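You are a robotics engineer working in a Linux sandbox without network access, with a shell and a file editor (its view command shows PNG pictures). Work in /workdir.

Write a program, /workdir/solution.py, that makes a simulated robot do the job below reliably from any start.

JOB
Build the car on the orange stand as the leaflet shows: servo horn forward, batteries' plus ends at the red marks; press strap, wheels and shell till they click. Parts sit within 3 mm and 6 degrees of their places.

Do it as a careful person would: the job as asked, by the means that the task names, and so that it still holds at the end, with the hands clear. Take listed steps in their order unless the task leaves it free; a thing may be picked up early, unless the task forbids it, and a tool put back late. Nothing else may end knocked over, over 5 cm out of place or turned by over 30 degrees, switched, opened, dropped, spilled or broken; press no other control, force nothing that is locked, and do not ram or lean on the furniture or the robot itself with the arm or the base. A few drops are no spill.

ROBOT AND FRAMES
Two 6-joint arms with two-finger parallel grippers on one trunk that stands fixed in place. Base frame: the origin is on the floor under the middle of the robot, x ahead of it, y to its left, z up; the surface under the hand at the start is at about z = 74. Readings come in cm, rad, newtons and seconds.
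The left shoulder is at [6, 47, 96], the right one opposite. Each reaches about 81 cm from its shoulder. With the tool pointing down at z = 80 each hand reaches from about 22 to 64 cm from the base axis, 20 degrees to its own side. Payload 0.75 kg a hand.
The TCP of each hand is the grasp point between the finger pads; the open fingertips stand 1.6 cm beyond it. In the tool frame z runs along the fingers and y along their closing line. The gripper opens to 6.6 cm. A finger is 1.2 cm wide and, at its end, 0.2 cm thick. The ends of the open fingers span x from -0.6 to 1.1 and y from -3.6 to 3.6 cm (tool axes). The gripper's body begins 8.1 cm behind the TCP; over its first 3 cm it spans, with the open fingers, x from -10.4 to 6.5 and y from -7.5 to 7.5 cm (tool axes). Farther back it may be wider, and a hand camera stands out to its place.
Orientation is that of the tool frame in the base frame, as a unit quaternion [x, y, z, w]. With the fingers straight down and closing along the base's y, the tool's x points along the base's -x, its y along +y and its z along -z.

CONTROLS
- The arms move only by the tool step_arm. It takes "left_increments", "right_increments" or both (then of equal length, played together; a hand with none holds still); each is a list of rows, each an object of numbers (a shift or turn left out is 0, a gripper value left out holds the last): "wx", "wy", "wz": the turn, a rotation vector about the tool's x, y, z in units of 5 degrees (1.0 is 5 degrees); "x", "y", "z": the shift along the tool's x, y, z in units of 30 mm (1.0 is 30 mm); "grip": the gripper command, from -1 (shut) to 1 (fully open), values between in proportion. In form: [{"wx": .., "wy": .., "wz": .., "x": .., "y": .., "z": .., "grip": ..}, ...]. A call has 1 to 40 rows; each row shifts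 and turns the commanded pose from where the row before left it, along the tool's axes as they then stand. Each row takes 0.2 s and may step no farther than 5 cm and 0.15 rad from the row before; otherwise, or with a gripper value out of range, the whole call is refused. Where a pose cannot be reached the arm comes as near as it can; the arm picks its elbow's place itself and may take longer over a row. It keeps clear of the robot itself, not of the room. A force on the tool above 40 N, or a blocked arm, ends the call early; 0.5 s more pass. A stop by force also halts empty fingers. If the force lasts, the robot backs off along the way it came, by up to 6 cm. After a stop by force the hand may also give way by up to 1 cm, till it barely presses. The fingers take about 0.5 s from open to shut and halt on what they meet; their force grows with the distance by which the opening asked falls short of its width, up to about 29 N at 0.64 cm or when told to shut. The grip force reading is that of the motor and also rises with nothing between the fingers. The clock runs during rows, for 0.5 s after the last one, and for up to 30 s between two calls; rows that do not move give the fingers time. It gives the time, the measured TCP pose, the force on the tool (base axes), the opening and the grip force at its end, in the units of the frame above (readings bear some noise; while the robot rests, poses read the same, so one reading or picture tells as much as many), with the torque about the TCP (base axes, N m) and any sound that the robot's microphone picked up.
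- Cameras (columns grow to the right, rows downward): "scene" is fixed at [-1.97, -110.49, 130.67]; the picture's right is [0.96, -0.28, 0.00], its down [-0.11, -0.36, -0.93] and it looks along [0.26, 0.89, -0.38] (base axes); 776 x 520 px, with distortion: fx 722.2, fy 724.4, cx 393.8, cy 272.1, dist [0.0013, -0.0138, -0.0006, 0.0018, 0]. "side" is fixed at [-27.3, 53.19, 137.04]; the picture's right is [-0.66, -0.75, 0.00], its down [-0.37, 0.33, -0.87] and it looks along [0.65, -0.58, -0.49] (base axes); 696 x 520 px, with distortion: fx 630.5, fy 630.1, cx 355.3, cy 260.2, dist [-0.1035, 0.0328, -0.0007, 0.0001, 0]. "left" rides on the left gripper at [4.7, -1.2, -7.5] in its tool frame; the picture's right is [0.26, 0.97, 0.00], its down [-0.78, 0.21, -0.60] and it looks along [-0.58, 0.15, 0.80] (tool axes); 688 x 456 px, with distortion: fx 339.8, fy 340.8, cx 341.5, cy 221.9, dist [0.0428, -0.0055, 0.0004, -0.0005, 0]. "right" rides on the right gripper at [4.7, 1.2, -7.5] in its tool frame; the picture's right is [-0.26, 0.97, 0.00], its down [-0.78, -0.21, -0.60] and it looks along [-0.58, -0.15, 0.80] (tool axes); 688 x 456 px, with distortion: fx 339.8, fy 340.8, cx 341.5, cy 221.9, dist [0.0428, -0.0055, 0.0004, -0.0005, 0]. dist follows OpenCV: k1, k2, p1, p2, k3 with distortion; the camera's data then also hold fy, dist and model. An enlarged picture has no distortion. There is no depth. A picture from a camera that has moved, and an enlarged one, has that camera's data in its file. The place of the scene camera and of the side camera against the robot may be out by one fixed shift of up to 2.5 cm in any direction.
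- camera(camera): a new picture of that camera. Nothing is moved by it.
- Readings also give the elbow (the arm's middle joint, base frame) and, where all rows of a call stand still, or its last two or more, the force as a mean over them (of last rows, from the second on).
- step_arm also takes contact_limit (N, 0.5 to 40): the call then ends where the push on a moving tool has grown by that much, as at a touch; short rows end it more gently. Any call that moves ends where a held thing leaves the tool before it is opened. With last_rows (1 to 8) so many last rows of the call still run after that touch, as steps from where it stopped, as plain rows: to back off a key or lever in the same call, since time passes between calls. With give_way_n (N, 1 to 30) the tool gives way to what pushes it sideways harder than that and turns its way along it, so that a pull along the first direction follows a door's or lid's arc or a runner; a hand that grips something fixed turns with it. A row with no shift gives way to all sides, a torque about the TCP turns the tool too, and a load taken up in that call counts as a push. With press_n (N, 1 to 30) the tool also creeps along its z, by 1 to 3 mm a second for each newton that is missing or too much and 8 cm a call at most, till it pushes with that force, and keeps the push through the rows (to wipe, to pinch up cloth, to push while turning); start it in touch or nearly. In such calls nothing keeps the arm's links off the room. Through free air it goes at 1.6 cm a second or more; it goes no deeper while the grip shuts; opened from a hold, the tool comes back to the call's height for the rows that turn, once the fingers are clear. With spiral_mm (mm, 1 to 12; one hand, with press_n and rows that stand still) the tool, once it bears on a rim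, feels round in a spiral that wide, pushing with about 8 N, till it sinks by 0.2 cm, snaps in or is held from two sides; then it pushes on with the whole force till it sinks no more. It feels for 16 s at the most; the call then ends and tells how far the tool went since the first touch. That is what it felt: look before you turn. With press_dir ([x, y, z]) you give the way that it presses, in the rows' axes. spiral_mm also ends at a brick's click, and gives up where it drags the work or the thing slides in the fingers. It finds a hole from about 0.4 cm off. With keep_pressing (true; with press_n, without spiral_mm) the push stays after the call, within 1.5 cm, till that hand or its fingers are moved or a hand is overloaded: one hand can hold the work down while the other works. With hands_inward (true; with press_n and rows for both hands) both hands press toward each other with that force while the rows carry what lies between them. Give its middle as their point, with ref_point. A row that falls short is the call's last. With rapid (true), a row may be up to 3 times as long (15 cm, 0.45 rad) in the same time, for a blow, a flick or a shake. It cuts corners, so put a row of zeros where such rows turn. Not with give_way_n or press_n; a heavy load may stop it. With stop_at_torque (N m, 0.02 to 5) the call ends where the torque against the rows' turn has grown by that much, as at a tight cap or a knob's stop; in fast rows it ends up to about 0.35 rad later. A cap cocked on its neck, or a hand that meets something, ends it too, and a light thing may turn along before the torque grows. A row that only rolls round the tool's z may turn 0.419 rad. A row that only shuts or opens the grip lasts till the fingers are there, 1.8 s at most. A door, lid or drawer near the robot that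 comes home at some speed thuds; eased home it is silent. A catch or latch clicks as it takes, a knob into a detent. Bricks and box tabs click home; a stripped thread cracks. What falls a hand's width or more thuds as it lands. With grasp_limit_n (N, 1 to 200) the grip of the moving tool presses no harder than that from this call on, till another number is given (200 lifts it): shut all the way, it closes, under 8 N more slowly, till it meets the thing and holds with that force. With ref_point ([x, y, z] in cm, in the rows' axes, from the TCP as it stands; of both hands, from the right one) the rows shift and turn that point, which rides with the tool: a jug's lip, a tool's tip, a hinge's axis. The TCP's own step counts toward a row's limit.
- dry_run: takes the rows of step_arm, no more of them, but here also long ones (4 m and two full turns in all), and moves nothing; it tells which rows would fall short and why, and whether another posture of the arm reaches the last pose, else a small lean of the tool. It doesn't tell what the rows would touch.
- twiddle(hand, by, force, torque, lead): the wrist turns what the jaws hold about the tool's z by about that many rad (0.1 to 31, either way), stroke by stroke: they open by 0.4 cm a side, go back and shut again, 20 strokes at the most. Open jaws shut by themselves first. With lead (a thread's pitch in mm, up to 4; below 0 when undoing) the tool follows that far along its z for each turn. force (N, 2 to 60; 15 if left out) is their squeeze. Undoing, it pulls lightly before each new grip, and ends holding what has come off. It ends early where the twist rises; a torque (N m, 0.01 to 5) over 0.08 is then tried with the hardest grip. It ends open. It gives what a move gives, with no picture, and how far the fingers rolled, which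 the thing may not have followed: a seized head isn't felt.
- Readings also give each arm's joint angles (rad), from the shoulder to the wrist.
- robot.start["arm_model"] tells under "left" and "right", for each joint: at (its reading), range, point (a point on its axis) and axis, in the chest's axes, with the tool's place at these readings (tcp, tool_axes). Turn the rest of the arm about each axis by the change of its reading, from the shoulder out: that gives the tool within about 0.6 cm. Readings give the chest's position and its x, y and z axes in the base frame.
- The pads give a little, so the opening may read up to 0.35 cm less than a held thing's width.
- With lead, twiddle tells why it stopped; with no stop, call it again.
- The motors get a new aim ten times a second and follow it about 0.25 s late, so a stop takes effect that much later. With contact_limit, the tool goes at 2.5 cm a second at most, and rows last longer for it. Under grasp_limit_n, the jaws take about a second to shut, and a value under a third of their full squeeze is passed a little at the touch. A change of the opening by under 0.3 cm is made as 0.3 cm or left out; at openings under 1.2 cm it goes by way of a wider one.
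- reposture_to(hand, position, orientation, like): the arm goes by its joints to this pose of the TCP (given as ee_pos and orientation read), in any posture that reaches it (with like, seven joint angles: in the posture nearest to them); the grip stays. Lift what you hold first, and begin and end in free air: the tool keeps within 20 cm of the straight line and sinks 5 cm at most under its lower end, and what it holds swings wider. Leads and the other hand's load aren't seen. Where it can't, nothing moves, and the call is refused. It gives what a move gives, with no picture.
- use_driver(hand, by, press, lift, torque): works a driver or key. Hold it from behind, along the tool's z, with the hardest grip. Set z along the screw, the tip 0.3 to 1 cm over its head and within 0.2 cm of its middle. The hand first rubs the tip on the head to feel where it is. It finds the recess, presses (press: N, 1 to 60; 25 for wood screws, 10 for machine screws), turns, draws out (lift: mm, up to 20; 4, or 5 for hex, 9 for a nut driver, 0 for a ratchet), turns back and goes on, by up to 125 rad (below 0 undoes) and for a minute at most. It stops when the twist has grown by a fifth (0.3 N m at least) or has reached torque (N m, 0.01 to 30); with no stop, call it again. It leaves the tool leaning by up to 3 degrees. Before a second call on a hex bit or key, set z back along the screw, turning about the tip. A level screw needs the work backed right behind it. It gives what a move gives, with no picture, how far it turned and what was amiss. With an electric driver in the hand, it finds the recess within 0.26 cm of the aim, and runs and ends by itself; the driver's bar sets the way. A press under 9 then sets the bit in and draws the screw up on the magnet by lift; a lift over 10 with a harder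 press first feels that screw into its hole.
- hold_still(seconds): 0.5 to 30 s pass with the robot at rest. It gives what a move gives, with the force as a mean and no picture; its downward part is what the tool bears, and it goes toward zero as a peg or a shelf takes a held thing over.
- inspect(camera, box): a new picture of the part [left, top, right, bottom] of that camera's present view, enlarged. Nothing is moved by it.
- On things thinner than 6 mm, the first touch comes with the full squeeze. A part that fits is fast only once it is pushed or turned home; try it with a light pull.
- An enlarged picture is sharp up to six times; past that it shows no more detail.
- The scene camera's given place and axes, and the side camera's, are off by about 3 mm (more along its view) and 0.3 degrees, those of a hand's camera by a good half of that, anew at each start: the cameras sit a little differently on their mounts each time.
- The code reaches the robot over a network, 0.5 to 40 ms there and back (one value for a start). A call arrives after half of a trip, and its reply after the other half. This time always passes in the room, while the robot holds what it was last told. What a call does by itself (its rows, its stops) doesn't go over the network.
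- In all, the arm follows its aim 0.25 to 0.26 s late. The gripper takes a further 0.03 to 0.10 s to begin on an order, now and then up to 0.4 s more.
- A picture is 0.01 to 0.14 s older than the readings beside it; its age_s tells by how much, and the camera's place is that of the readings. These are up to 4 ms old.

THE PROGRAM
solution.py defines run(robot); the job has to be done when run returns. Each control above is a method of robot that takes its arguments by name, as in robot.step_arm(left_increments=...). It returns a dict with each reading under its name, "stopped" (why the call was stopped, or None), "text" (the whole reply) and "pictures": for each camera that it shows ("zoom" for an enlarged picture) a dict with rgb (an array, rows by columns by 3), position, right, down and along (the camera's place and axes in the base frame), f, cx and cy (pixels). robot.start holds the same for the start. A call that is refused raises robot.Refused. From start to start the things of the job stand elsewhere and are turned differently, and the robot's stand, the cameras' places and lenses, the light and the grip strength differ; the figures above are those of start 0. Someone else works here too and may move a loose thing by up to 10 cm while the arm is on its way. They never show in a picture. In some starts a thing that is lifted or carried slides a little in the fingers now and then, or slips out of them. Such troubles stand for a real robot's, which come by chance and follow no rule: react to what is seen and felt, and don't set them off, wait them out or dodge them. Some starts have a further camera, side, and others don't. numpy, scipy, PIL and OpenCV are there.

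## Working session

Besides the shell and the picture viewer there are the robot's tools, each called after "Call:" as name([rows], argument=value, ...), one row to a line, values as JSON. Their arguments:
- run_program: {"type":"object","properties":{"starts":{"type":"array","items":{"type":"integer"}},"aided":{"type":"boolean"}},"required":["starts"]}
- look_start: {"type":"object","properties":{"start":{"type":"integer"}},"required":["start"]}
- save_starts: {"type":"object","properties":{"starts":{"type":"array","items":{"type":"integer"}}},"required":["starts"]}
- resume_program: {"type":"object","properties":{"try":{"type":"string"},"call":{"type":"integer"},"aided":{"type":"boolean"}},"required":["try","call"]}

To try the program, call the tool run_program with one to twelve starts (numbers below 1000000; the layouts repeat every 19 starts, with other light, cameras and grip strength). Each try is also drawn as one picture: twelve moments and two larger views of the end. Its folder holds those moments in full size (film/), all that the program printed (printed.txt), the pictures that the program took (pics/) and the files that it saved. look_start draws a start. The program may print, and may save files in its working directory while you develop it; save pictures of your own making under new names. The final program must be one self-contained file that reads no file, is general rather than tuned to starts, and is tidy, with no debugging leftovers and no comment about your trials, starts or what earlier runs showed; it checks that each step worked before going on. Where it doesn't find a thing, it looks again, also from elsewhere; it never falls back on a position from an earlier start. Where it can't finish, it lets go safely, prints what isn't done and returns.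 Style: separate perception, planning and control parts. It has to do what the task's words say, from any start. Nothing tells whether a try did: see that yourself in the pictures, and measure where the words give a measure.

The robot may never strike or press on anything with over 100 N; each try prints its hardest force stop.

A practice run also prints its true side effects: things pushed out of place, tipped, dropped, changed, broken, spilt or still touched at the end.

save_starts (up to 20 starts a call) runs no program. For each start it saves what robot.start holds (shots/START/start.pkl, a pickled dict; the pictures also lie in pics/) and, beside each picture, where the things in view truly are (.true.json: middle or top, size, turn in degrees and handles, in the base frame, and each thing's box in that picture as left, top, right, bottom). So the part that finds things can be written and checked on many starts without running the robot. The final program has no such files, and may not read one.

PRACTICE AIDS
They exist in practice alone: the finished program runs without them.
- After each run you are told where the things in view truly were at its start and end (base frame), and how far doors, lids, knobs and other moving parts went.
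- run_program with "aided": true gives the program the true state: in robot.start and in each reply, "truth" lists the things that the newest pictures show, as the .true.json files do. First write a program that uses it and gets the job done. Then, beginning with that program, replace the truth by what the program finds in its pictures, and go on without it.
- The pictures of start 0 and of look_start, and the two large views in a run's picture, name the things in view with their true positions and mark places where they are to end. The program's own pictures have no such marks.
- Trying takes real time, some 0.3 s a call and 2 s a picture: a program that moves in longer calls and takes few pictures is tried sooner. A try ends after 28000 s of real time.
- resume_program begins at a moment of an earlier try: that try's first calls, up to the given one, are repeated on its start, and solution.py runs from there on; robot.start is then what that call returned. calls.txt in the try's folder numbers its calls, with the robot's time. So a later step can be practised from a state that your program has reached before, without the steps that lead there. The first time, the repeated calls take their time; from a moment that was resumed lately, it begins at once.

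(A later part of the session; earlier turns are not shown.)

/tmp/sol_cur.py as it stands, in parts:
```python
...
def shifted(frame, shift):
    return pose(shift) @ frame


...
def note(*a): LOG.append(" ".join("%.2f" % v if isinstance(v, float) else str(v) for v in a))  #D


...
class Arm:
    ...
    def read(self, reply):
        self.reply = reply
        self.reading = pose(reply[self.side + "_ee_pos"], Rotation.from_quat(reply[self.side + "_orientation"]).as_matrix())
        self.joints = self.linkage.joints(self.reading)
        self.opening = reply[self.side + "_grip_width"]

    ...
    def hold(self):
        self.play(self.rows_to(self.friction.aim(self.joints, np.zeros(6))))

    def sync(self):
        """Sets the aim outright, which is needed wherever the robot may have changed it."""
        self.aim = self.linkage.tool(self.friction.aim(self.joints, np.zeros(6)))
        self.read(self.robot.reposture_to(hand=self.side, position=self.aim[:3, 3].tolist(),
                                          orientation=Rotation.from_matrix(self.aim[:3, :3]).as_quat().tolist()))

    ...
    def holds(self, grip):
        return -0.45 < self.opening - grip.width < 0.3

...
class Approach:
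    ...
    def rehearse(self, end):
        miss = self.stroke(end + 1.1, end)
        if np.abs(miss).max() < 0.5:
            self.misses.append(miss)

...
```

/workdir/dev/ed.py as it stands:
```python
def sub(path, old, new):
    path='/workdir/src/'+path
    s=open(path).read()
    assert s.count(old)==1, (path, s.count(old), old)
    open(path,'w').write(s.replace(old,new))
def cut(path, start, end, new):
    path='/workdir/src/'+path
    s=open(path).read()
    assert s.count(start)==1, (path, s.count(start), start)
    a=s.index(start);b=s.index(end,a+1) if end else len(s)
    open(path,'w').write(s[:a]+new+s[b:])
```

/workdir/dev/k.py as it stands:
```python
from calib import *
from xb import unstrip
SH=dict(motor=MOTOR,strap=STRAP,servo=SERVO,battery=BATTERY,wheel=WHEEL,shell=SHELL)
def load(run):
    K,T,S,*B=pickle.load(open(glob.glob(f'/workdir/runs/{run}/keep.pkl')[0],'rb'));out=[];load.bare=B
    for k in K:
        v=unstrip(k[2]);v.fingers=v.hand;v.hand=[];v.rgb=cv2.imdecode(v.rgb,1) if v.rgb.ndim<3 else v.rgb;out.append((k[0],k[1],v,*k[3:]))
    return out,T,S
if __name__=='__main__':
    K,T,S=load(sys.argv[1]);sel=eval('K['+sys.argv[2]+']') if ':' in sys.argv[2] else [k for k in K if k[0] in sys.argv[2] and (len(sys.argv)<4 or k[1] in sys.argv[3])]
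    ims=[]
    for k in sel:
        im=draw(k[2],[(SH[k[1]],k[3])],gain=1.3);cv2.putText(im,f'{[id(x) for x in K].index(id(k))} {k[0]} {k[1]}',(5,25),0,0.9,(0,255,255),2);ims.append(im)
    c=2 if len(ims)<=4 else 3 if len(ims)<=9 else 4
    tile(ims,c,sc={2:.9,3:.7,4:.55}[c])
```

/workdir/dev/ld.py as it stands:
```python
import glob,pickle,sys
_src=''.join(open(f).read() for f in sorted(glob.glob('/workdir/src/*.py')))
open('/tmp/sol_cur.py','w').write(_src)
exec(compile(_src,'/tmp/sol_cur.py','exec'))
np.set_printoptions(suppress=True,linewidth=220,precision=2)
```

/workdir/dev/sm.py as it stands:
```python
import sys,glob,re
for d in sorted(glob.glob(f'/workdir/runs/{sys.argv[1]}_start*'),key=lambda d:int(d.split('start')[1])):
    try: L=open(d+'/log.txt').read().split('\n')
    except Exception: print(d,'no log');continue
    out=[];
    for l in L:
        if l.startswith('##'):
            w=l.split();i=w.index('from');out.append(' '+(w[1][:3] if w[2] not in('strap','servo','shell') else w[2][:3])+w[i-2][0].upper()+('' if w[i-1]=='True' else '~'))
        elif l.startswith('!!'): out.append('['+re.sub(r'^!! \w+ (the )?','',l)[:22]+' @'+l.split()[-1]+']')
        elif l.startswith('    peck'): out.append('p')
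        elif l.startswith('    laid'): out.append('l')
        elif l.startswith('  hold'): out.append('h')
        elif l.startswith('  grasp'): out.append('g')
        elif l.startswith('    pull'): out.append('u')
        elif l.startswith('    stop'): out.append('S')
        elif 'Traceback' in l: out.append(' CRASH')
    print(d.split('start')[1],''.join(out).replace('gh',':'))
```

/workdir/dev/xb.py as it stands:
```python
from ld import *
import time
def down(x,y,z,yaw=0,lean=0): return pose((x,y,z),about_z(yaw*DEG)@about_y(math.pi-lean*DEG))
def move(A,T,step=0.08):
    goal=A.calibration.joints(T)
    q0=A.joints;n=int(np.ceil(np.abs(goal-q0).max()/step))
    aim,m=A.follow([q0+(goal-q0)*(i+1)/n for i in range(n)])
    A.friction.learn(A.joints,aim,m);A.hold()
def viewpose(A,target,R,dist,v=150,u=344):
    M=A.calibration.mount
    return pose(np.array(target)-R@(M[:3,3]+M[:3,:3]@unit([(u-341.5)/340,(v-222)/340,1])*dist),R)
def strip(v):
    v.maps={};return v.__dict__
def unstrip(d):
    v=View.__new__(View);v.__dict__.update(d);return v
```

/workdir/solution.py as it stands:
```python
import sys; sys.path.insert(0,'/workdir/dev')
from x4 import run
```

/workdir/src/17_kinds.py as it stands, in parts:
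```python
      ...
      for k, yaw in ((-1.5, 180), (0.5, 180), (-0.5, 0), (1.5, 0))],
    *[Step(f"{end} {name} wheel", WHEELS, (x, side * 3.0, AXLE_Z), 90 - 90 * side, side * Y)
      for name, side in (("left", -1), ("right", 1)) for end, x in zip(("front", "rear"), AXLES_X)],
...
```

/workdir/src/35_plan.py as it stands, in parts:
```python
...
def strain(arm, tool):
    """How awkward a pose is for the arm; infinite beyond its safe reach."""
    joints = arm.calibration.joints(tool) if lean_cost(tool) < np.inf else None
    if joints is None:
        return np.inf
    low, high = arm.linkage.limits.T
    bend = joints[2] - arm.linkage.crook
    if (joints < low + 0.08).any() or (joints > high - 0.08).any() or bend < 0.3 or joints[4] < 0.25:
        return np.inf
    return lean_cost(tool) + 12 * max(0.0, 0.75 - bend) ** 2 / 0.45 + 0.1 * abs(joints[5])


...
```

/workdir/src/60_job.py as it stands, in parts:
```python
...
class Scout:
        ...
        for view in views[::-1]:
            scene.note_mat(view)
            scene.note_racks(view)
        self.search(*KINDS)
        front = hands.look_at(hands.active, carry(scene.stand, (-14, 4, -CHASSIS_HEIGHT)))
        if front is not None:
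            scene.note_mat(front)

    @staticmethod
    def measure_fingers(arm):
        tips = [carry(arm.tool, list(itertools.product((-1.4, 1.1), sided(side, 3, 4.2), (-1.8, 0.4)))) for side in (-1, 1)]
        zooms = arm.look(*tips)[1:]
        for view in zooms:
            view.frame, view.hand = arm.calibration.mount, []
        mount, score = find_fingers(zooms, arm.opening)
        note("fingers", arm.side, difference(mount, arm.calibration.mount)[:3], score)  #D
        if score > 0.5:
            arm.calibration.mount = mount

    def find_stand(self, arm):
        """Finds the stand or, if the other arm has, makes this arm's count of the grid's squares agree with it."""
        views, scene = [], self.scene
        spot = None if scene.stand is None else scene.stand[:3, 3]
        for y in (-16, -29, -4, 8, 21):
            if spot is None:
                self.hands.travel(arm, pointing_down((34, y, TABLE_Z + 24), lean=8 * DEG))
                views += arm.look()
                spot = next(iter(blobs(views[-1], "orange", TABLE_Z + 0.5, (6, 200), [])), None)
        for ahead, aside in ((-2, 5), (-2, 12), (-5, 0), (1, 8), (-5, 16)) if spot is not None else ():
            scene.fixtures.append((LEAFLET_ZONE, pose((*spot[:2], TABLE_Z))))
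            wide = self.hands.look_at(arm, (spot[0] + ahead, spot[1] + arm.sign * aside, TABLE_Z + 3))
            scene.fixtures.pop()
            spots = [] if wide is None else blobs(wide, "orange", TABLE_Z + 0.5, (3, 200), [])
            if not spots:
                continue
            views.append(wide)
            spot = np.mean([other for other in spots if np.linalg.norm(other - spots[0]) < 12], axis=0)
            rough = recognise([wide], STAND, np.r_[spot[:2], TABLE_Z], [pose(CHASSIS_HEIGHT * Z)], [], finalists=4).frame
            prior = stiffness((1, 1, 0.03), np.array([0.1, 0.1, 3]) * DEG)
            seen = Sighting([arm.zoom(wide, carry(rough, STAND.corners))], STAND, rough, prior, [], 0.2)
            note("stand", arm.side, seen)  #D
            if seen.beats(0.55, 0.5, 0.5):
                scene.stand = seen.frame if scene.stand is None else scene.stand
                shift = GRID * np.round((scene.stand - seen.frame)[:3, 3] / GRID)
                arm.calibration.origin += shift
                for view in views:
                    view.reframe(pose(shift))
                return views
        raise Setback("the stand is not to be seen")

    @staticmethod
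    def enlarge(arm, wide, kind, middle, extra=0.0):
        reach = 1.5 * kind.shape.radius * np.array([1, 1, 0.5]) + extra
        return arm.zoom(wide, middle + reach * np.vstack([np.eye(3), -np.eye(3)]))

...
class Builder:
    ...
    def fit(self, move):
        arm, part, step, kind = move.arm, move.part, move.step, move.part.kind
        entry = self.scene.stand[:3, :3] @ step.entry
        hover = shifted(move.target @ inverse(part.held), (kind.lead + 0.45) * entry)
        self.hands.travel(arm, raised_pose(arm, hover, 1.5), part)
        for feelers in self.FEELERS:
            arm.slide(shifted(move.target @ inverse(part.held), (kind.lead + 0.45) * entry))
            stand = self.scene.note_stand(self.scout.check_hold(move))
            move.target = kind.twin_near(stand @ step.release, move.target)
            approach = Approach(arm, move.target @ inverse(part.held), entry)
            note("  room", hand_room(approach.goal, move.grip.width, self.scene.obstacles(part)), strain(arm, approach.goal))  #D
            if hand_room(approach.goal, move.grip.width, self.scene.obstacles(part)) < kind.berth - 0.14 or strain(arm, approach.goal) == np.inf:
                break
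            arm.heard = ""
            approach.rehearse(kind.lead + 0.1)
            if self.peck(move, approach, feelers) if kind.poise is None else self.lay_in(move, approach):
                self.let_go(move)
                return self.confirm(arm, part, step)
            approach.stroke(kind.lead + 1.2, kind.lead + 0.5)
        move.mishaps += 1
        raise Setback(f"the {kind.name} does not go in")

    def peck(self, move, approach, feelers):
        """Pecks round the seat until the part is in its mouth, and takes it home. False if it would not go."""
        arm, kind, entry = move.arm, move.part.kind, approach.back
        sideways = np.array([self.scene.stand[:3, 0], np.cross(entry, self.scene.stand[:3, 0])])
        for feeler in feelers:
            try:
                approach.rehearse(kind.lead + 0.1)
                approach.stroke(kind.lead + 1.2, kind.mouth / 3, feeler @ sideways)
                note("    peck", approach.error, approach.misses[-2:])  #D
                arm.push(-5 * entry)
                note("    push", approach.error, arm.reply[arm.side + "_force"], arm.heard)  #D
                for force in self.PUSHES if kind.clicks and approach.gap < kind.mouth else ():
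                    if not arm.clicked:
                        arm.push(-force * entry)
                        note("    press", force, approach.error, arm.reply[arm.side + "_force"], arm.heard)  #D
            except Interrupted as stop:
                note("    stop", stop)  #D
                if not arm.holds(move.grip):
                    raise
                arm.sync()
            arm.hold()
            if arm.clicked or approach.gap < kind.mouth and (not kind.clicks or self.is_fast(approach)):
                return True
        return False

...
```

```bash
cd /workdir/dev; cp -r ../src src_ctx8; cat > /tmp/e1.py <<'E'
from ed import *
sub('35_plan.py','12 * max(0.0, 0.75 - bend) ** 2 / 0.45','30 * max(0.0, 0.93 - bend) ** 2')
sub('17_kinds.py','(x, side * 3.0, AXLE_Z), 90','(x - 0.02, side * 3.0, AXLE_Z + 0.035), 90')
cut('60_job.py','    def peck(self','    @staticmethod\n    def lay_in','''    @staticmethod
    def guarded(move, action, *arguments):
        """A stop by force only cuts the action short, as long as the part is still held."""
        try:
            action(*arguments)
        except Interrupted as stop:
            note("    stop", stop)  #D
            if not move.arm.holds(move.grip):
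                raise
            move.arm.sync()

    def peck(self, move, approach, feelers):
        """Pecks round the seat until the part is in its mouth, and takes it home. False if it would not go."""
        arm, kind, entry = move.arm, move.part.kind, approach.back
        sideways = np.array([self.scene.stand[:3, 0], np.cross(entry, self.scene.stand[:3, 0])])
        for feeler in feelers:
            self.guarded(move, approach.rehearse, kind.lead + 0.1)
            self.guarded(move, approach.stroke, kind.lead + 1.2, kind.mouth / 3, feeler @ sideways)
            note("    peck", approach.error, approach.misses[-2:])  #D
            self.guarded(move, arm.push, -5 * entry)
            note("    push", approach.error, arm.reply[arm.side + "_force"], arm.heard)  #D
            for force in self.PUSHES if kind.clicks else ():
                if approach.gap < kind.mouth and not arm.clicked:
                    self.guarded(move, arm.push, -force * entry)
                    note("    press", force, approach.error, arm.reply[arm.side + "_force"], arm.heard)  #D
            arm.hold()
            if arm.clicked or approach.gap < kind.mouth and (not kind.clicks or self.is_fast(move, approach)):
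                return True
        return False

    def is_fast(self, move, approach):
        """Tries with a light pull whether a part that gave no click holds all the same."""
        deepest = approach.gap
        self.guarded(move, move.arm.stroke, shifted(move.arm.tool, 0.7 * approach.back))
        note("    pull", approach.error)  #D
        move.arm.hold()
        return approach.gap < min(deepest, 0.15) + 0.15

''')
sub('60_job.py','            approach.rehearse(kind.lead + 0.1)\n            if self.peck','            self.guarded(move, approach.rehearse, kind.lead + 0.1)\n            if self.peck')
E
PYTHONPATH=. python /tmp/e1.py; cat > build.py <<'E'
import glob,re,sys
src=''.join(open(f).read() for f in sorted(glob.glob('/workdir/src/*.py')))
lines=[l for l in src.split('\n') if not l.rstrip().endswith('#D')]
out='\n'.join(lines).replace('except Interrupted as stop:','except Interrupted:')
out=re.sub(r'\n{4,}','\n\n\n',out)
out=re.sub(r'\n+(# =+\n# .*\n# =+\n)',r'\n\n\n\1',out)
out=out.rstrip('\n')+'\n'
compile(out,'solution.py','exec')
assert 'note(' not in out and 'KEEP' not in out and 'TRACE' not in out and 'LAST[' not in out
open(sys.argv[1] if len(sys.argv)>1 else '/workdir/solution.py','w').write(out)
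print(len(out.split('\n')),'lines, longest',max(map(len,out.split('\n'))))
E
python build.py /tmp/sol_built.py; python -m pyflakes /tmp/sol_built.py 2>&1 | head; printf "import sys; sys.path.insert(0,'/workdir/dev')\nfrom x1 import run\n" > ../solution.py; grep -n "stopped\|backs\|backed" ../runs/030_start11[46]/calls.txt | cut -c1-250 | head -5
```

```text
2212 lines, longest 145
python3.13: No module named pyflakes
```

Call:
run_program(starts=[126,127,128,129], aided=true)

```text
start 126: the program ran to its end; ended at 962 s after 551 calls; force stops 0; side effects: none; picture: runs/032_start126/film.png
truly, at the start (base frame, cm): club motor middle [50.1, 0.3, 74.8], turned -166.0 degrees; steering servo middle [36.9, -8.8, 74.9], turned -175.0 degrees; race battery middle [53.5, -29.6, 74.9], turned 90.0 degrees; race battery middle [53.5, -33.8, 74.9], turned 90.0 degrees; race battery middle [53.5, -38.0, 74.9], turned 90.0 degrees; race battery middle [53.5, -42.2, 74.9], turned 90.0 degrees; motor strap middle [32.8, -1.9, 74.6], turned -10.0 degrees; race wheel middle [39.5, -29.7, 75.6], turned 0.0 degrees; race wheel middle [39.5, -34.3, 75.6], turned 0.0 degrees; race wheel middle [39.5, 4.3, 75.6], turned 180.0 degrees; race wheel middle [39.5, -0.3, 75.6], turned 180.0 degrees; blue body shell middle [58.0, 18.1, 75.9], turned -1.0 degrees; model car leaflet middle [65.6, -19.4, 88.3], turned -89.0 degrees
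truly, at the end (base frame, cm): club motor middle [52.1, -15.0, 80.0], turned -180.0 degrees; steering servo middle [44.0, -15.0, 80.2], turned 91.0 degrees; race battery middle [47.8, -17.0, 79.8], turned -90.0 degrees; race battery middle [47.8, -14.3, 79.8], turned -90.0 degrees; race battery middle [47.7, -15.7, 79.8], turned 91.0 degrees; race battery middle [47.8, -12.9, 79.8], turned 90.0 degrees; motor strap middle [51.8, -15.0, 80.4], turned -89.0 degrees; race wheel middle [44.1, -18.0, 80.0], turned 0.0 degrees; race wheel middle [53.5, -18.0, 80.0], turned 0.0 degrees; race wheel middle [53.5, -12.0, 80.0], turned -180.0 degrees; race wheel middle [44.1, -12.0, 80.0], turned 180.0 degrees; blue body shell middle [48.7, -15.0, 81.1], turned 90.0 degrees; white paint pot middle [63.8, -62.8, 76.2], turned -87.0 degrees; green paint pot middle [63.0, -68.0, 76.2], turned -85.0 degrees; red paint pot middle [68.5, -60.5, 76.2], turned -110.0 degrees
The car is built.
time 427 sim 961.8 moves 13 setbacks 0 MB 224

start 127: the program ran to its end; ended at 1175 s after 651 calls; force stops 5, the hardest at 40 N; side effects: none; picture: runs/032_start127/film.png
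truly, at the start (base frame, cm): club motor middle [36.4, 13.9, 74.8], turned -9.0 degrees; steering servo middle [49.0, -1.7, 74.9], turned 13.0 degrees; race battery middle [53.5, -24.6, 74.9], turned 90.0 degrees; race battery middle [53.5, -28.8, 74.9], turned 90.0 degrees; race battery middle [53.5, -33.0, 74.9], turned 90.0 degrees; race battery middle [53.5, -37.2, 74.9], turned 90.0 degrees; motor strap middle [53.3, 3.7, 74.6], turned -114.0 degrees; race wheel middle [39.5, -24.7, 75.6], turned 0.0 degrees; race wheel middle [39.5, -29.3, 75.6], turned 0.0 degrees; race wheel middle [39.5, 9.3, 75.6], turned 180.0 degrees; race wheel middle [39.5, 4.7, 75.6], turned 180.0 degrees; blue body shell middle [51.2, 22.3, 75.9], turned -52.0 degrees
truly, at the end (base frame, cm): club motor middle [52.1, -10.0, 80.0], turned 180.0 degrees; steering servo middle [44.1, -10.0, 80.2], turned 90.0 degrees; race battery middle [47.7, -10.7, 79.8], turned 90.0 degrees; race battery middle [47.8, -9.3, 79.8], turned -90.0 degrees; race battery middle [47.7, -8.0, 79.8], turned 90.0 degrees; race battery middle [47.8, -12.0, 79.8], turned -90.0 degrees; motor strap middle [51.8, -10.0, 80.4], turned -90.0 degrees; race wheel middle [44.1, -13.0, 80.0], turned 0.0 degrees; race wheel middle [53.5, -13.0, 80.0], turned 0.0 degrees; race wheel middle [53.5, -7.0, 80.0], turned -180.0 degrees; race wheel middle [44.1, -7.0, 80.0], turned -180.0 degrees; blue body shell middle [48.7, -10.0, 81.1], turned 90.0 degrees; white paint pot middle [63.8, -57.8, 76.2], turned -87.0 degrees; green paint pot middle [63.0, -63.0, 76.2], turned -85.0 degrees
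The car is built.
time 514 sim 1174.9 moves 15 setbacks 0 MB 290

start 128: the program ran to its end; ended at 1588 s after 915 calls; force stops 26, the hardest at 47 N; side effects: none; picture: runs/032_start128/film.png
truly, at the start (base frame, cm): club motor middle [34.3, 0.0, 74.8], turned -159.0 degrees; steering servo middle [45.3, 19.0, 74.9], turned -10.0 degrees; race battery middle [53.5, -19.6, 74.9], turned 90.0 degrees; race battery middle [53.5, -23.8, 74.9], turned 90.0 degrees; race battery middle [53.5, -28.0, 74.9], turned 90.0 degrees; race battery middle [53.5, -32.2, 74.9], turned 90.0 degrees; motor strap middle [49.4, 7.6, 74.6], turned 41.0 degrees; race wheel middle [39.5, -19.7, 75.6], turned 0.0 degrees; race wheel middle [39.5, -24.3, 75.6], turned 0.0 degrees; race wheel middle [39.5, 14.3, 75.6], turned 180.0 degrees; race wheel middle [39.5, 9.7, 75.6], turned 180.0 degrees; blue body shell middle [56.8, 30.2, 75.9], turned 5.0 degrees; model car leaflet middle [65.4, -7.4, 88.3], turned -88.0 degrees
truly, at the end (base frame, cm): club motor middle [52.2, -5.0, 80.0], turned -180.0 degrees; steering servo middle [44.0, -5.0, 80.2], turned 90.0 degrees; race battery middle [47.8, -2.9, 79.8], turned 90.0 degrees; race battery middle [47.7, -4.3, 79.8], turned -90.0 degrees; race battery middle [47.7, -5.6, 79.8], turned 90.0 degrees; race battery middle [47.8, -7.0, 79.8], turned -90.0 degrees; motor strap middle [51.8, -5.0, 80.4], turned -90.0 degrees; race wheel middle [44.1, -8.0, 80.0], turned 0.0 degrees; race wheel middle [53.5, -8.0, 80.0], turned 0.0 degrees; race wheel middle [53.5, -2.0, 80.0], turned 180.0 degrees; race wheel middle [44.1, -2.0, 80.0], turned 180.0 degrees; blue body shell middle [48.7, -5.0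, 81.1], turned 90.0 degrees; white paint pot middle [63.8, -52.8, 76.2], turned -87.0 degrees; green paint pot middle [63.0, -58.0, 76.2], turned -85.0 degrees; junior prize cup middle [56.5, -72.5, 78.9], turned -81.0 degrees
The car is built.
time 708 sim 1588.0 moves 17 setbacks 1 MB 223

start 129: the program ran to its end; ended at 1104 s after 622 calls; force stops 0; side effects: none; picture: runs/032_start129/film.png
truly, at the start (base frame, cm): club motor middle [26.8, 20.1, 74.8], turned -81.0 degrees; steering servo middle [29.4, -0.8, 74.9], turned 119.0 degrees; race battery middle [43.5, -24.6, 74.9], turned 90.0 degrees; race battery middle [43.5, -28.8, 74.9], turned 90.0 degrees; race battery middle [43.5, -33.0, 74.9], turned 90.0 degrees; race battery middle [43.5, -37.2, 74.9], turned 90.0 degrees; motor strap middle [37.3, -1.7, 74.6], turned -47.0 degrees; race wheel middle [29.5, -24.7, 75.6], turned 0.0 degrees; race wheel middle [29.5, -29.3, 75.6], turned 0.0 degrees; race wheel middle [29.5, 9.3, 75.6], turned 180.0 degrees; race wheel middle [29.5, 4.7, 75.6], turned 180.0 degrees; blue body shell middle [36.2, 34.7, 75.9], turned -73.0 degrees; model car leaflet middle [56.4, -6.0, 88.3], turned -89.0 degrees
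truly, at the end (base frame, cm): club motor middle [42.2, -10.0, 80.0], turned 180.0 degrees; steering servo middle [34.0, -10.0, 80.2], turned 90.0 degrees; race battery middle [37.7, -10.6, 79.8], turned 90.0 degrees; race battery middle [37.7, -7.9, 79.8], turned 90.0 degrees; race battery middle [37.8, -12.1, 79.8], turned -90.0 degrees; race battery middle [37.8, -9.3, 79.8], turned -90.0 degrees; motor strap middle [41.8, -10.0, 80.4], turned -90.0 degrees; race wheel middle [34.1, -13.0, 80.0], turned 0.0 degrees; race wheel middle [43.5, -13.0, 80.0], turned 0.0 degrees; race wheel middle [44.9, -7.9, 75.9], turned -8.0 degrees; race wheel middle [34.1, -7.0, 80.0], turned 180.0 degrees; blue body shell middle [36.2, 34.7, 75.9], turned -73.0 degrees; white paint pot middle [53.8, -57.8, 76.2], turned -87.0 degrees; green paint pot middle [53.0, -63.0, 76.2], turned -85.0 degrees; red paint pot middle [58.5, -55.5, 76.2], turned -110.0 degrees; blue paint pot middle [59.2, -60.0, 76.2], turned -115.0 degrees
Stopped: rear right wheel: the wheel is not where it was
Not done: rear right wheel, body shell
time 554 sim 1104.3 moves 25 setbacks 14 MB 222
```

```bash
cd /workdir; python dev/sm.py 032; grep -n "rear right" runs/032_start129/log.txt | head -3; awk '/## rear right/{f=1} f' runs/032_start129/log.txt | cut -c1-220 | head -70
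```

```text
126  motR:l strR:p serR:p batR:l batR:l batR:l batR:lhllhl froR:p reaR:p froR:p reaR:p sheL~: sheR:p
127  motL~: motR:l strL~: strR:pSupSupupSuhp serR:pp batR:l batR:l batR:l batR:l froR:pSupSup reaR:pp froR:p reaR:p sheL~: sheR:p
128  motR:l strL~: strR:p serL~: serR:p batR:l batR~: batR:l batR:lhll batR:l froR:pupSSupSSupSSSuhppSSSupSSupSSSSuhpupSSSupphppSSSuppSSu[wheel does not go in c @538]h froR:p reaR:pppp froL:p reaL:SppSpp sheL~: sheR:p
129  motL~: motR:ll strR:p serR:p batR:ll batR:l batR:l batR:llhllhl froR:p reaR:p froR:p reaR:S[stopped in row 6 (ri: @383] reaR[wheel is not where it  @386] reaR[wheel is not where it  @389] reaR[wheel is not where it  @392] reaR[wheel is not where it  @395] reaR[wheel is not where it  @398] reaR[wheel is not where it  @401] reaR[wheel is not where it  @404] reaR[wheel is not where it  @407] reaR[wheel is not where it  @410] reaR[wheel is not where it  @413] reaR[wheel is not where it  @416] reaR[wheel is not where it  @419] reaR[wheel is not where it  @422]
250:## rear right wheel right True from [29.98 10.3  75.63] to [43.99 -5.96 80.06] cost 1.66 call 362
267:## rear right wheel right True from [45.71 -6.69 75.77] to [43.98 -5.99 80.05] cost 4.83 call 385
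274:## rear right wheel right True from [45.64 -6.73 75.77] to [43.98 -5.99 80.05] cost 7.24 call 388
## rear right wheel right True from [29.98 10.3  75.63] to [43.99 -5.96 80.06] cost 1.66 call 362
   see wheel [29.99 10.31 75.64] yaw 0 up 1.00  0.90 0.99 1.00
   spokes 0.98 2.40
    settle [0.13 0.04 0.03]
    settle [ 0.22  0.16 -0.28]
    settle [ 0.03 -0.03  0.09]
    settle [-0.05 -0.05  0.01]
  grasp 2.42 2.48 from 4.28 [0.03 0.02 0.02]
  route 4 13 [77.9 77.8 77.8 77.8 77.8 77.8 77.8 77.9 77.9 79.6 81.3 81.3 81.3]
  hold [-0.09 -0.02  0.28] [0.08 3.76 0.22] 0.94 0.83 0.99
  stand [-0.03 -0.07 -0.02] 0.02 0.72
  room 0.56 0.30
    stop stopped in row 6 (right hand): the held thing left the tool; the commanded pose is now the measured one
!! Interrupted stopped in row 6 (right hand): the held thing left the tool; the commanded pose is now the measured one call 383
 search ['wheel'] [43.9  -4.78] right True
   see wheel [45.71 -6.69 75.77] yaw 142 up 1.00  0.67 0.79 0.73
   spokes -0.03 6.40
## rear right wheel right True from [45.71 -6.69 75.77] to [43.98 -5.99 80.05] cost 4.83 call 385
   see wheel [45.6  -6.67 75.77] yaw 142 up 1.00  0.43 0.81 0.76
!! Lost the wheel is not where it was call 386
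 search ['wheel'] [45.71 -6.69] right True
   see wheel [50.83 -4.34 74.49] yaw -126 up 0.00  0.59 0.13 0.23
   see wheel [45.64 -6.73 75.77] yaw -38 up 1.00  0.61 0.84 0.62
   spokes 0.19 -6.90
## rear right wheel right True from [45.64 -6.73 75.77] to [43.98 -5.99 80.05] cost 7.24 call 388
   see wheel [45.64 -6.64 75.77] yaw 142 up 1.00  0.47 0.83 0.79
!! Lost the wheel is not where it was call 389
 search ['wheel'] [45.64 -6.73] right True
   see wheel [50.79 -4.46 74.49] yaw 90 up -0.00  0.56 0.25 0.24
   see wheel [45.61 -6.74 75.77] yaw -39 up 1.00  0.60 0.86 0.62
   spokes 0.22 -6.98
## rear right wheel right True from [45.61 -6.74 75.77] to [43.98 -5.99 80.05] cost 4.40 call 391
   see wheel [45.04 -6.98 75.77] yaw 81 up 1.00  0.49 0.68 0.63
!! Lost the wheel is not where it was call 392
 search ['wheel'] [45.61 -6.74] right True
   see wheel [50.8  -4.68 74.49] yaw -48 up -0.00  0.60 0.39 0.24
   see wheel [45.62 -6.75 75.77] yaw -38 up 1.00  0.62 0.87 0.62
   spokes 0.25 -6.84
## rear right wheel right True from [45.62 -6.75 75.77] to [43.98 -5.99 80.05] cost 4.18 call 394
   see wheel [45.41 -6.92 75.77] yaw 108 up 1.00  0.33 0.80 0.64
!! Lost the wheel is not where it was call 395
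 search ['wheel'] [45.62 -6.75] right True
   see wheel [50.8  -4.17 74.49] yaw 12 up 0.00  0.58 -0.02 0.24
   see wheel [45.62 -6.75 75.77] yaw 142 up 1.00  0.63 0.85 0.62
   spokes 0.24 6.81
## rear right wheel right True from [45.62 -6.75 75.77] to [43.98 -5.99 80.05] cost 4.11 call 397
   see wheel [45.58 -6.66 75.77] yaw 140 up 1.00  0.46 0.78 0.75
!! Lost the wheel is not where it was call 398
 search ['wheel'] [45.62 -6.75] right True
   see wheel [50.8  -4.17 74.49] yaw -89 up 0.00  0.61 0.02 0.24
   see wheel [45.61 -6.76 75.77] yaw 141 up 1.00  0.60 0.86 0.62
   spokes 0.20 6.82
## rear right wheel right True from [45.61 -6.76 75.77] to [43.98 -5.99 80.05] cost 4.15 call 400
   see wheel [44.99 -6.97 75.77] yaw 77 up 1.00  0.49 0.69 0.61
!! Lost the wheel is not where it was call 401
 search ['wheel'] [45.61 -6.76] right True
   see wheel [50.82 -4.46 74.49] yaw -90 up 0.00  0.64 0.20 0.23
   see wheel [45.63 -6.75 75.77] yaw 140 up 1.00  0.60 0.86 0.61
   spokes 0.31 7.06
## rear right wheel right True from [45.63 -6.75 75.77] to [43.98 -5.99 80.05] cost 4.37 call 403
   see wheel [44.97 -6.96 75.77] yaw 78 up 1.00  0.48 0.67 0.63
!! Lost the wheel is not where it was call 404
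 search ['wheel'] [45.63 -6.75] right True
   see wheel [50.81 -4.57 74.49] yaw 150 up 0.00  0.57 0.19 0.24
   see wheel [45.62 -6.76 75.77] yaw -38 up 1.00  0.64 0.86 0.60
   spokes 0.31 -7.01
## rear right wheel right True from [45.62 -6.76 75.77] to [43.98 -5.99 80.05] cost 4.23 call 406
   see wheel [45.54 -6.68 75.77] yaw 137 up 1.00  0.54 0.77 0.76
!! Lost the wheel is not where it was call 407
 search ['wheel'] [45.62 -6.76] right True
```

View /workdir/runs/032_start129/film.png

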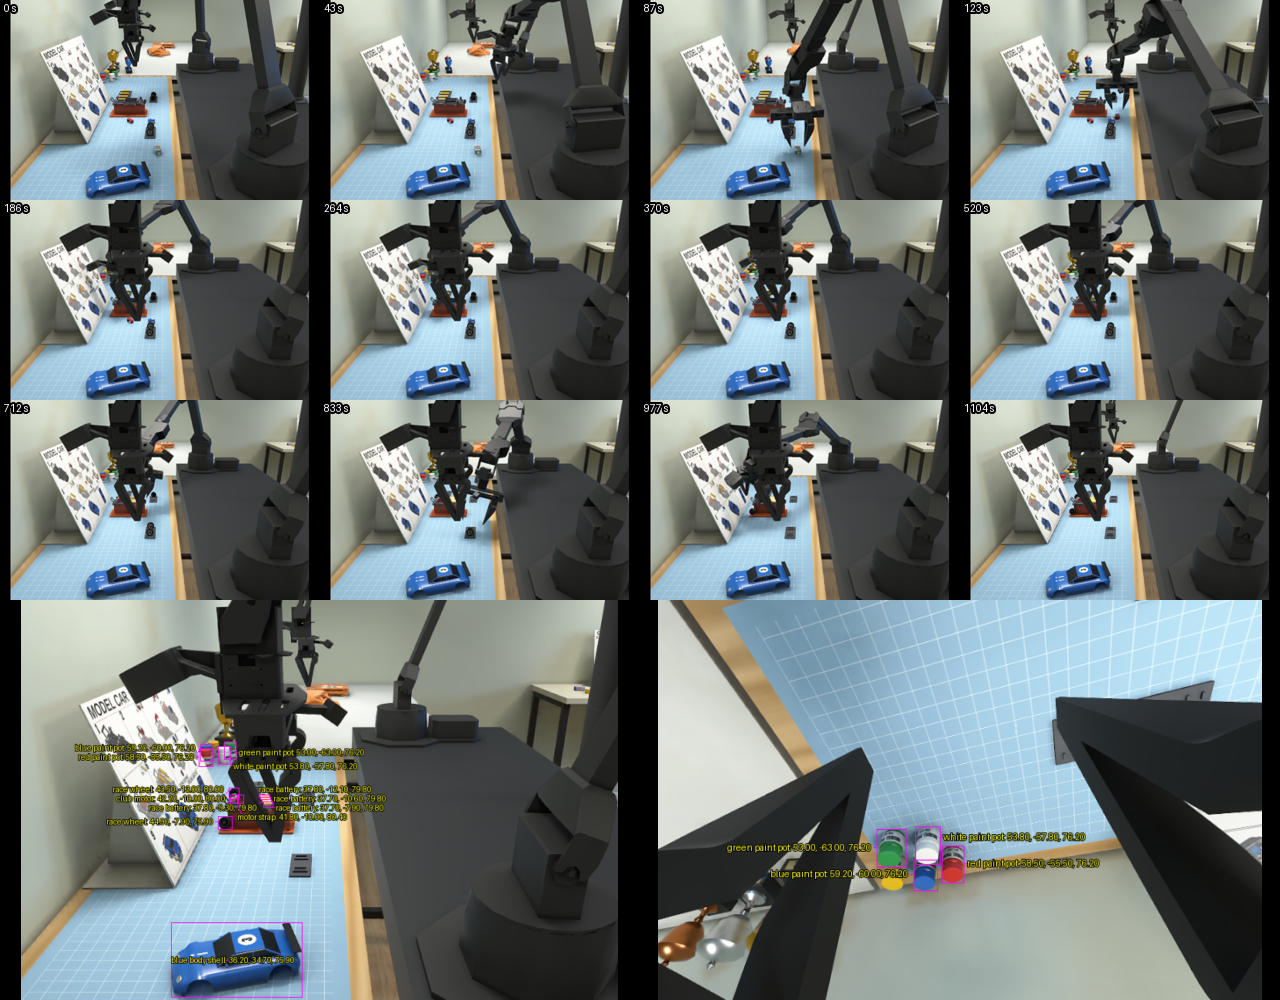

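```bash
cd /workdir; cat dev/hs.py | head -30; for d in runs/0{1,2,3}*_start*; do [ -f $d/log.txt ] || continue; s=$(head -c 200 $d/solution.py | tr '\n' ' ' | grep -o "x[0-9]" | head -1); [ "$s" = x1 ] || continue; python - $d <<'E'
import sys,re
d=sys.argv[1];cur=''
for l in open(d+'/log.txt'):
    if l.startswith('##'): cur=' '.join(l.split()[1:l.split().index('from')])
    if l.startswith('  hold'):
        v=[float(x) for x in re.findall(r'-?\d+\.?\d*(?:e-?\d+)?',l)]
        if abs(v[2])>0.17 or abs(v[0])>0.25 or abs(v[4])>7: print(d[5:],cur,'|',l.strip()[:70])
    if 'left the tool' in l and l.startswith('!!') or 'left the hand' in l: print(d[5:],cur,'| DROP',l.strip()[15:50],l.split()[-1])
E
done
```

```text
import sys,glob,re,numpy as np
for r in sys.argv[1:]:
  for f in sorted(glob.glob(f'/workdir/runs/{r}_start*/log.txt')):
    for l in open(f):
        if l.startswith('##'): cur=l[3:22]
        if l.startswith('  hold'):
            v=np.array(re.findall(r'-?\d+\.\d*',l),float)
            if np.abs(v[:3]).max()>0.2 or np.abs(v[3:6]).max()>3.5 or v[6]<0.62: print(f.split('/')[3],cur,l.strip())
023_start1 battery in bay 4 right True | hold [-0.51 -0.03  0.31] [ -0.13 -10.64  -1.36] 0.61 0.78 0.36
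023_start1 battery in bay 4 right True | hold [-0.56 -0.   -0.02] [-0.06  3.   -0.66] 0.58 0.38 0.39
023_start17 battery in bay 4 right True | hold [ 0.49 -0.02 -0.02] [  0.05 -12.91  -1.01] 0.83 -0.37 0.17
023_start17 battery in bay 4 right True | hold [0.5  0.01 0.37] [ -0.02 -15.77   0.07] 0.45 0.01 0.29
023_start17 battery in bay 4 right True | hold [-0.47  0.03  0.38] [  0.03 -20.25   1.2 ] 0.64 0.75 0.20
023_start4 motor left False | hold [ 0.01  0.   -0.04] [-0.65  9.83 -0.54] 0.64 0.47 0.93
023_start4 battery in bay 2 right True | hold [-0.13  0.01  0.  ] [ 0.01 -8.12 -0.28] 0.81 0.68 0.37
025_start17 motor strap left True | hold [-0.01 -0.01  0.22] [-0.1  -0.83 -0.24] 0.88 0.96 0.94
025_start4 battery in bay 3 right True | DROP battery has left the hand call 343 343
026_start4 body shell left False | hold [-0.34  0.02  0.49] [ 0.18 -0.71 -0.06] 0.77 0.60 0.60
026_start9 battery in bay 1 right True | hold [-0.1  -0.04 -0.23] [ 0.09  0.18 -0.1 ] 0.90 0.35 0.98
027_start100 body shell left False | hold [0.02 0.05 0.18] [0.68 0.27 0.19] 0.71 0.46 0.42
027_start97 body shell left False | hold [0.14 0.02 0.36] [0.91 1.87 0.28] 0.68 0.57 0.66
028_start102 body shell left True | DROP stopped in row 23 (left hand): the  421
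028_start105 steering servo right True | hold [0.03 0.01 0.28] [ 0.01 -1.78  0.07] 0.84 0.36 0.96
028_start106 motor right False | hold [-0.16  0.07  0.28] [ 0.91 -0.48  0.66] 0.82 0.67 0.98
028_start106 steering servo right True | hold [-0.07 -0.05  0.21] [ 0.04  2.67 -0.56] 0.77 0.59 0.93
028_start106 battery in bay 2 right True | hold [-0.33 -0.    0.49] [-0.03 -2.68 -0.64] 0.75 0.52 0.97
028_start106 battery in bay 2 right True | hold [-0.27  0.01  0.51] [-0.03 -2.57 -0.58] 0.74 0.48 0.97
028_start106 battery in bay 2 right True | hold [ 0.2   0.   -0.36] [0.04 0.87 0.16] 0.82 0.51 0.98
028_start106 body shell left False | DROP stopped in row 14 (left hand): the  548
030_start114 front right wheel left True | DROP stopped in row 9 (left hand): the h 341
030_start116 steering servo left False | hold [-0.02  0.03  0.2 ] [ 0.17 -0.45 -0.22] 0.76 0.55 0.93
030_start117 battery in bay 3 right True | hold [ 0.05  0.02 -0.19] [ 0.08 -0.85  0.02] 0.80 0.27 0.99
032_start126 body shell right True | hold [0.08 0.01 0.61] [-0.07  0.04  0.11] 0.89 0.67 0.46
032_start127 motor left False | hold [0.01 0.01 0.01] [-0.94  9.48 -1.17] 0.62 0.50 0.99
032_start127 motor strap right True | hold [ 0.11  0.01 -0.26] [ 0.12 -6.08 -0.13] 0.82 0.97 0.95
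032_start129 rear right wheel right True | hold [-0.09 -0.02  0.28] [0.08 3.76 0.22] 0.94 0.83 0.99
032_start129 rear right wheel right True | DROP stopped in row 6 (right hand): the  383
```

```bash
cd /workdir/dev; cat tr.py; cat > dr.py <<'E'
from xb import *
for d,c in (('025_start4',343),('028_start102',421),('028_start106',548),('030_start114',341),('032_start129',383)):
    T=pickle.load(open(f'/workdir/runs/{d}/keep.pkl','rb'))[1]
    print(d)
    for k in range(c-7,c+1):
        s,rows,_,r,aim,tool=T[k]
        print('  ',k,'t %.1f rows %d'%(r['t'],len(rows)),tool[:3,3],'lean %d'%(math.acos(-tool[2,2])/DEG),'w',r[s+'_grip_width'],'F',r[s+'_gripper_force'],r.get('heard',''),(r['stopped'] or '')[:50])
E
python dr.py; grep -n "slip\|slid" ../runs/032_start129/*.txt | head
```

```text
from k import *
K,T,S=load(sys.argv[1]);a,b=int(sys.argv[2]),int(sys.argv[3])
Si=inverse(S)
for i in range(a,min(b,len(T))):
    side,rows,opt,r,aim,tool=T[i]
    L=Si@tool
    rd=pose(r[side+'_ee_pos'],Rotation.from_quat(r[side+'_orientation']).as_matrix())
    print(i,side[0],len(rows),'t%.0f'%r['t'],L[:3,3].round(2),'z',L[:3,2].round(2),'aim-rd',(difference(aim,rd)/np.r_[1,1,1,DEG,DEG,DEG]).round(1),'F',r[side+'_force'],r[side+'_grip_width'],opt or '',r.get('heard',''),(r['stopped'] or '')[:0])
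025_start4
   336 t 727.4 rows 1 [39.97 -4.28 80.61] lean 8 w 0.0 F 27.3  
   337 t 728.7 rows 4 [40.23 -4.29 80.64] lean 7 w 0.0 F 26.8  
   338 t 730.0 rows 4 [40.49 -4.3  80.63] lean 7 w 0.0 F 27.3  
   339 t 730.8 rows 1 [40.47 -4.3  80.62] lean 7 w 0.0 F 26.9  
   340 t 732.3 rows 5 [39.76 -4.41 82.16] lean 8 w 0.0 F 27.2  
   341 t 734.0 rows 6 [39.91 -4.31 81.91] lean 8 w 0.0 F 27.3  
   342 t 735.6 rows 5 [39.9  -4.35 81.96] lean 8 w 0.0 F 27.1  
   343 t 738.6 rows 9 [39.92 -4.4  84.38] lean 9 w 0.0 F 27.5  
028_start102
   414 t 939.7 rows 4 [52.55 33.15 78.09] lean 7 w 6.59 F 0.0  
   415 t 942.0 rows 9 [52.45 33.05 76.81] lean 7 w 6.59 F 0.1  
   416 t 942.8 rows 1 [52.46 33.05 76.79] lean 7 w 6.59 F 0.0  
   417 t 944.2 rows 1 [52.46 33.06 76.81] lean 7 w 4.58 F 20.2  
   418 t 946.4 rows 8 [52.53 33.04 78.99] lean 7 w 4.58 F 19.4  
   419 t 955.1 rows 40 [42.76 16.54 89.89] lean 2 w 4.58 F 19.7  
   420 t 960.7 rows 29 [38.46  3.17 87.87] lean 7 w 0.0 F 16.1  stopped in row 23 (left hand): the held thing left
   421 t 970.1 rows 40 [31.19  2.4  90.99] lean 1 w 6.59 F 0.0  
028_start106
   541 t 1076.5 rows 9 [35.95 15.11 76.74] lean 0 w 6.6 F 0.1  
   542 t 1078.0 rows 5 [36.03 15.04 77.73] lean 0 w 6.6 F 0.0  
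   543 t 1080.2 rows 8 [36.07 14.99 76.94] lean 0 w 6.6 F 0.0  
   544 t 1080.9 rows 1 [36.1  14.97 76.93] lean 0 w 6.6 F 0.1  
   545 t 1082.3 rows 1 [36.11 14.98 76.95] lean 0 w 4.44 F 31.9  
   546 t 1084.4 rows 8 [36.16 14.98 79.11] lean 0 w 4.44 F 31.1  
   547 t 1088.2 rows 38 [36.57  8.86 79.25] lean 0 w 0.0 F 24.9  stopped in row 14 (left hand): the held thing left
   548 t 1091.2 rows 9 [36.52  8.98 81.58] lean 0 w 0.0 F 24.4  
030_start114
   334 t 829.8 rows 8 [27.91  9.66 76.65] lean 0 w 4.29 F 0.1  
   335 t 831.2 rows 4 [27.95  9.65 76.64] lean 0 w 4.29 F 0.0  
   336 t 833.3 rows 8 [28.1   9.68 75.56] lean 0 w 4.29 F 0.0  
   337 t 834.0 rows 1 [28.08  9.67 75.55] lean 0 w 4.29 F 0.0  
   338 t 834.9 rows 1 [28.1   9.67 75.56] lean 0 w 2.38 F 25.0  
   339 t 837.0 rows 8 [28.06  9.7  77.75] lean 0 w 2.38 F 24.5  
   340 t 839.8 rows 15 [32.01  1.2  80.49] lean 11 w 0.0 F 19.3  stopped in row 9 (left hand): the held thing left 
   341 t 842.8 rows 9 [32.03  1.02 83.07] lean 11 w 0.0 F 19.3  
032_start129
   376 t 856.6 rows 8 [43.96 -4.79 80.04] lean 7 w 2.38 F 33.2  
   377 t 858.8 rows 4 [44.   -3.95 80.15] lean 3 w 2.38 F 33.2  
   378 t 861.1 rows 9 [44.05 -5.14 80.19] lean 3 w 2.38 F 33.5  
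   379 t 862.6 rows 5 [43.95 -3.96 79.96] lean 3 w 2.38 F 32.8  
   380 t 865.0 rows 9 [43.93 -5.07 80.1 ] lean 3 w 2.38 F 33.2  
   381 t 866.5 rows 5 [43.91 -3.93 79.99] lean 3 w 2.38 F 33.3  
   382 t 868.4 rows 13 [43.91 -4.77 80.11] lean 3 w 0.0 F 25.9 thud stopped in row 6 (right hand): the held thing left
   383 t 871.4 rows 9 [43.97 -4.66 82.57] lean 3 w 0.0 F 25.3  
```

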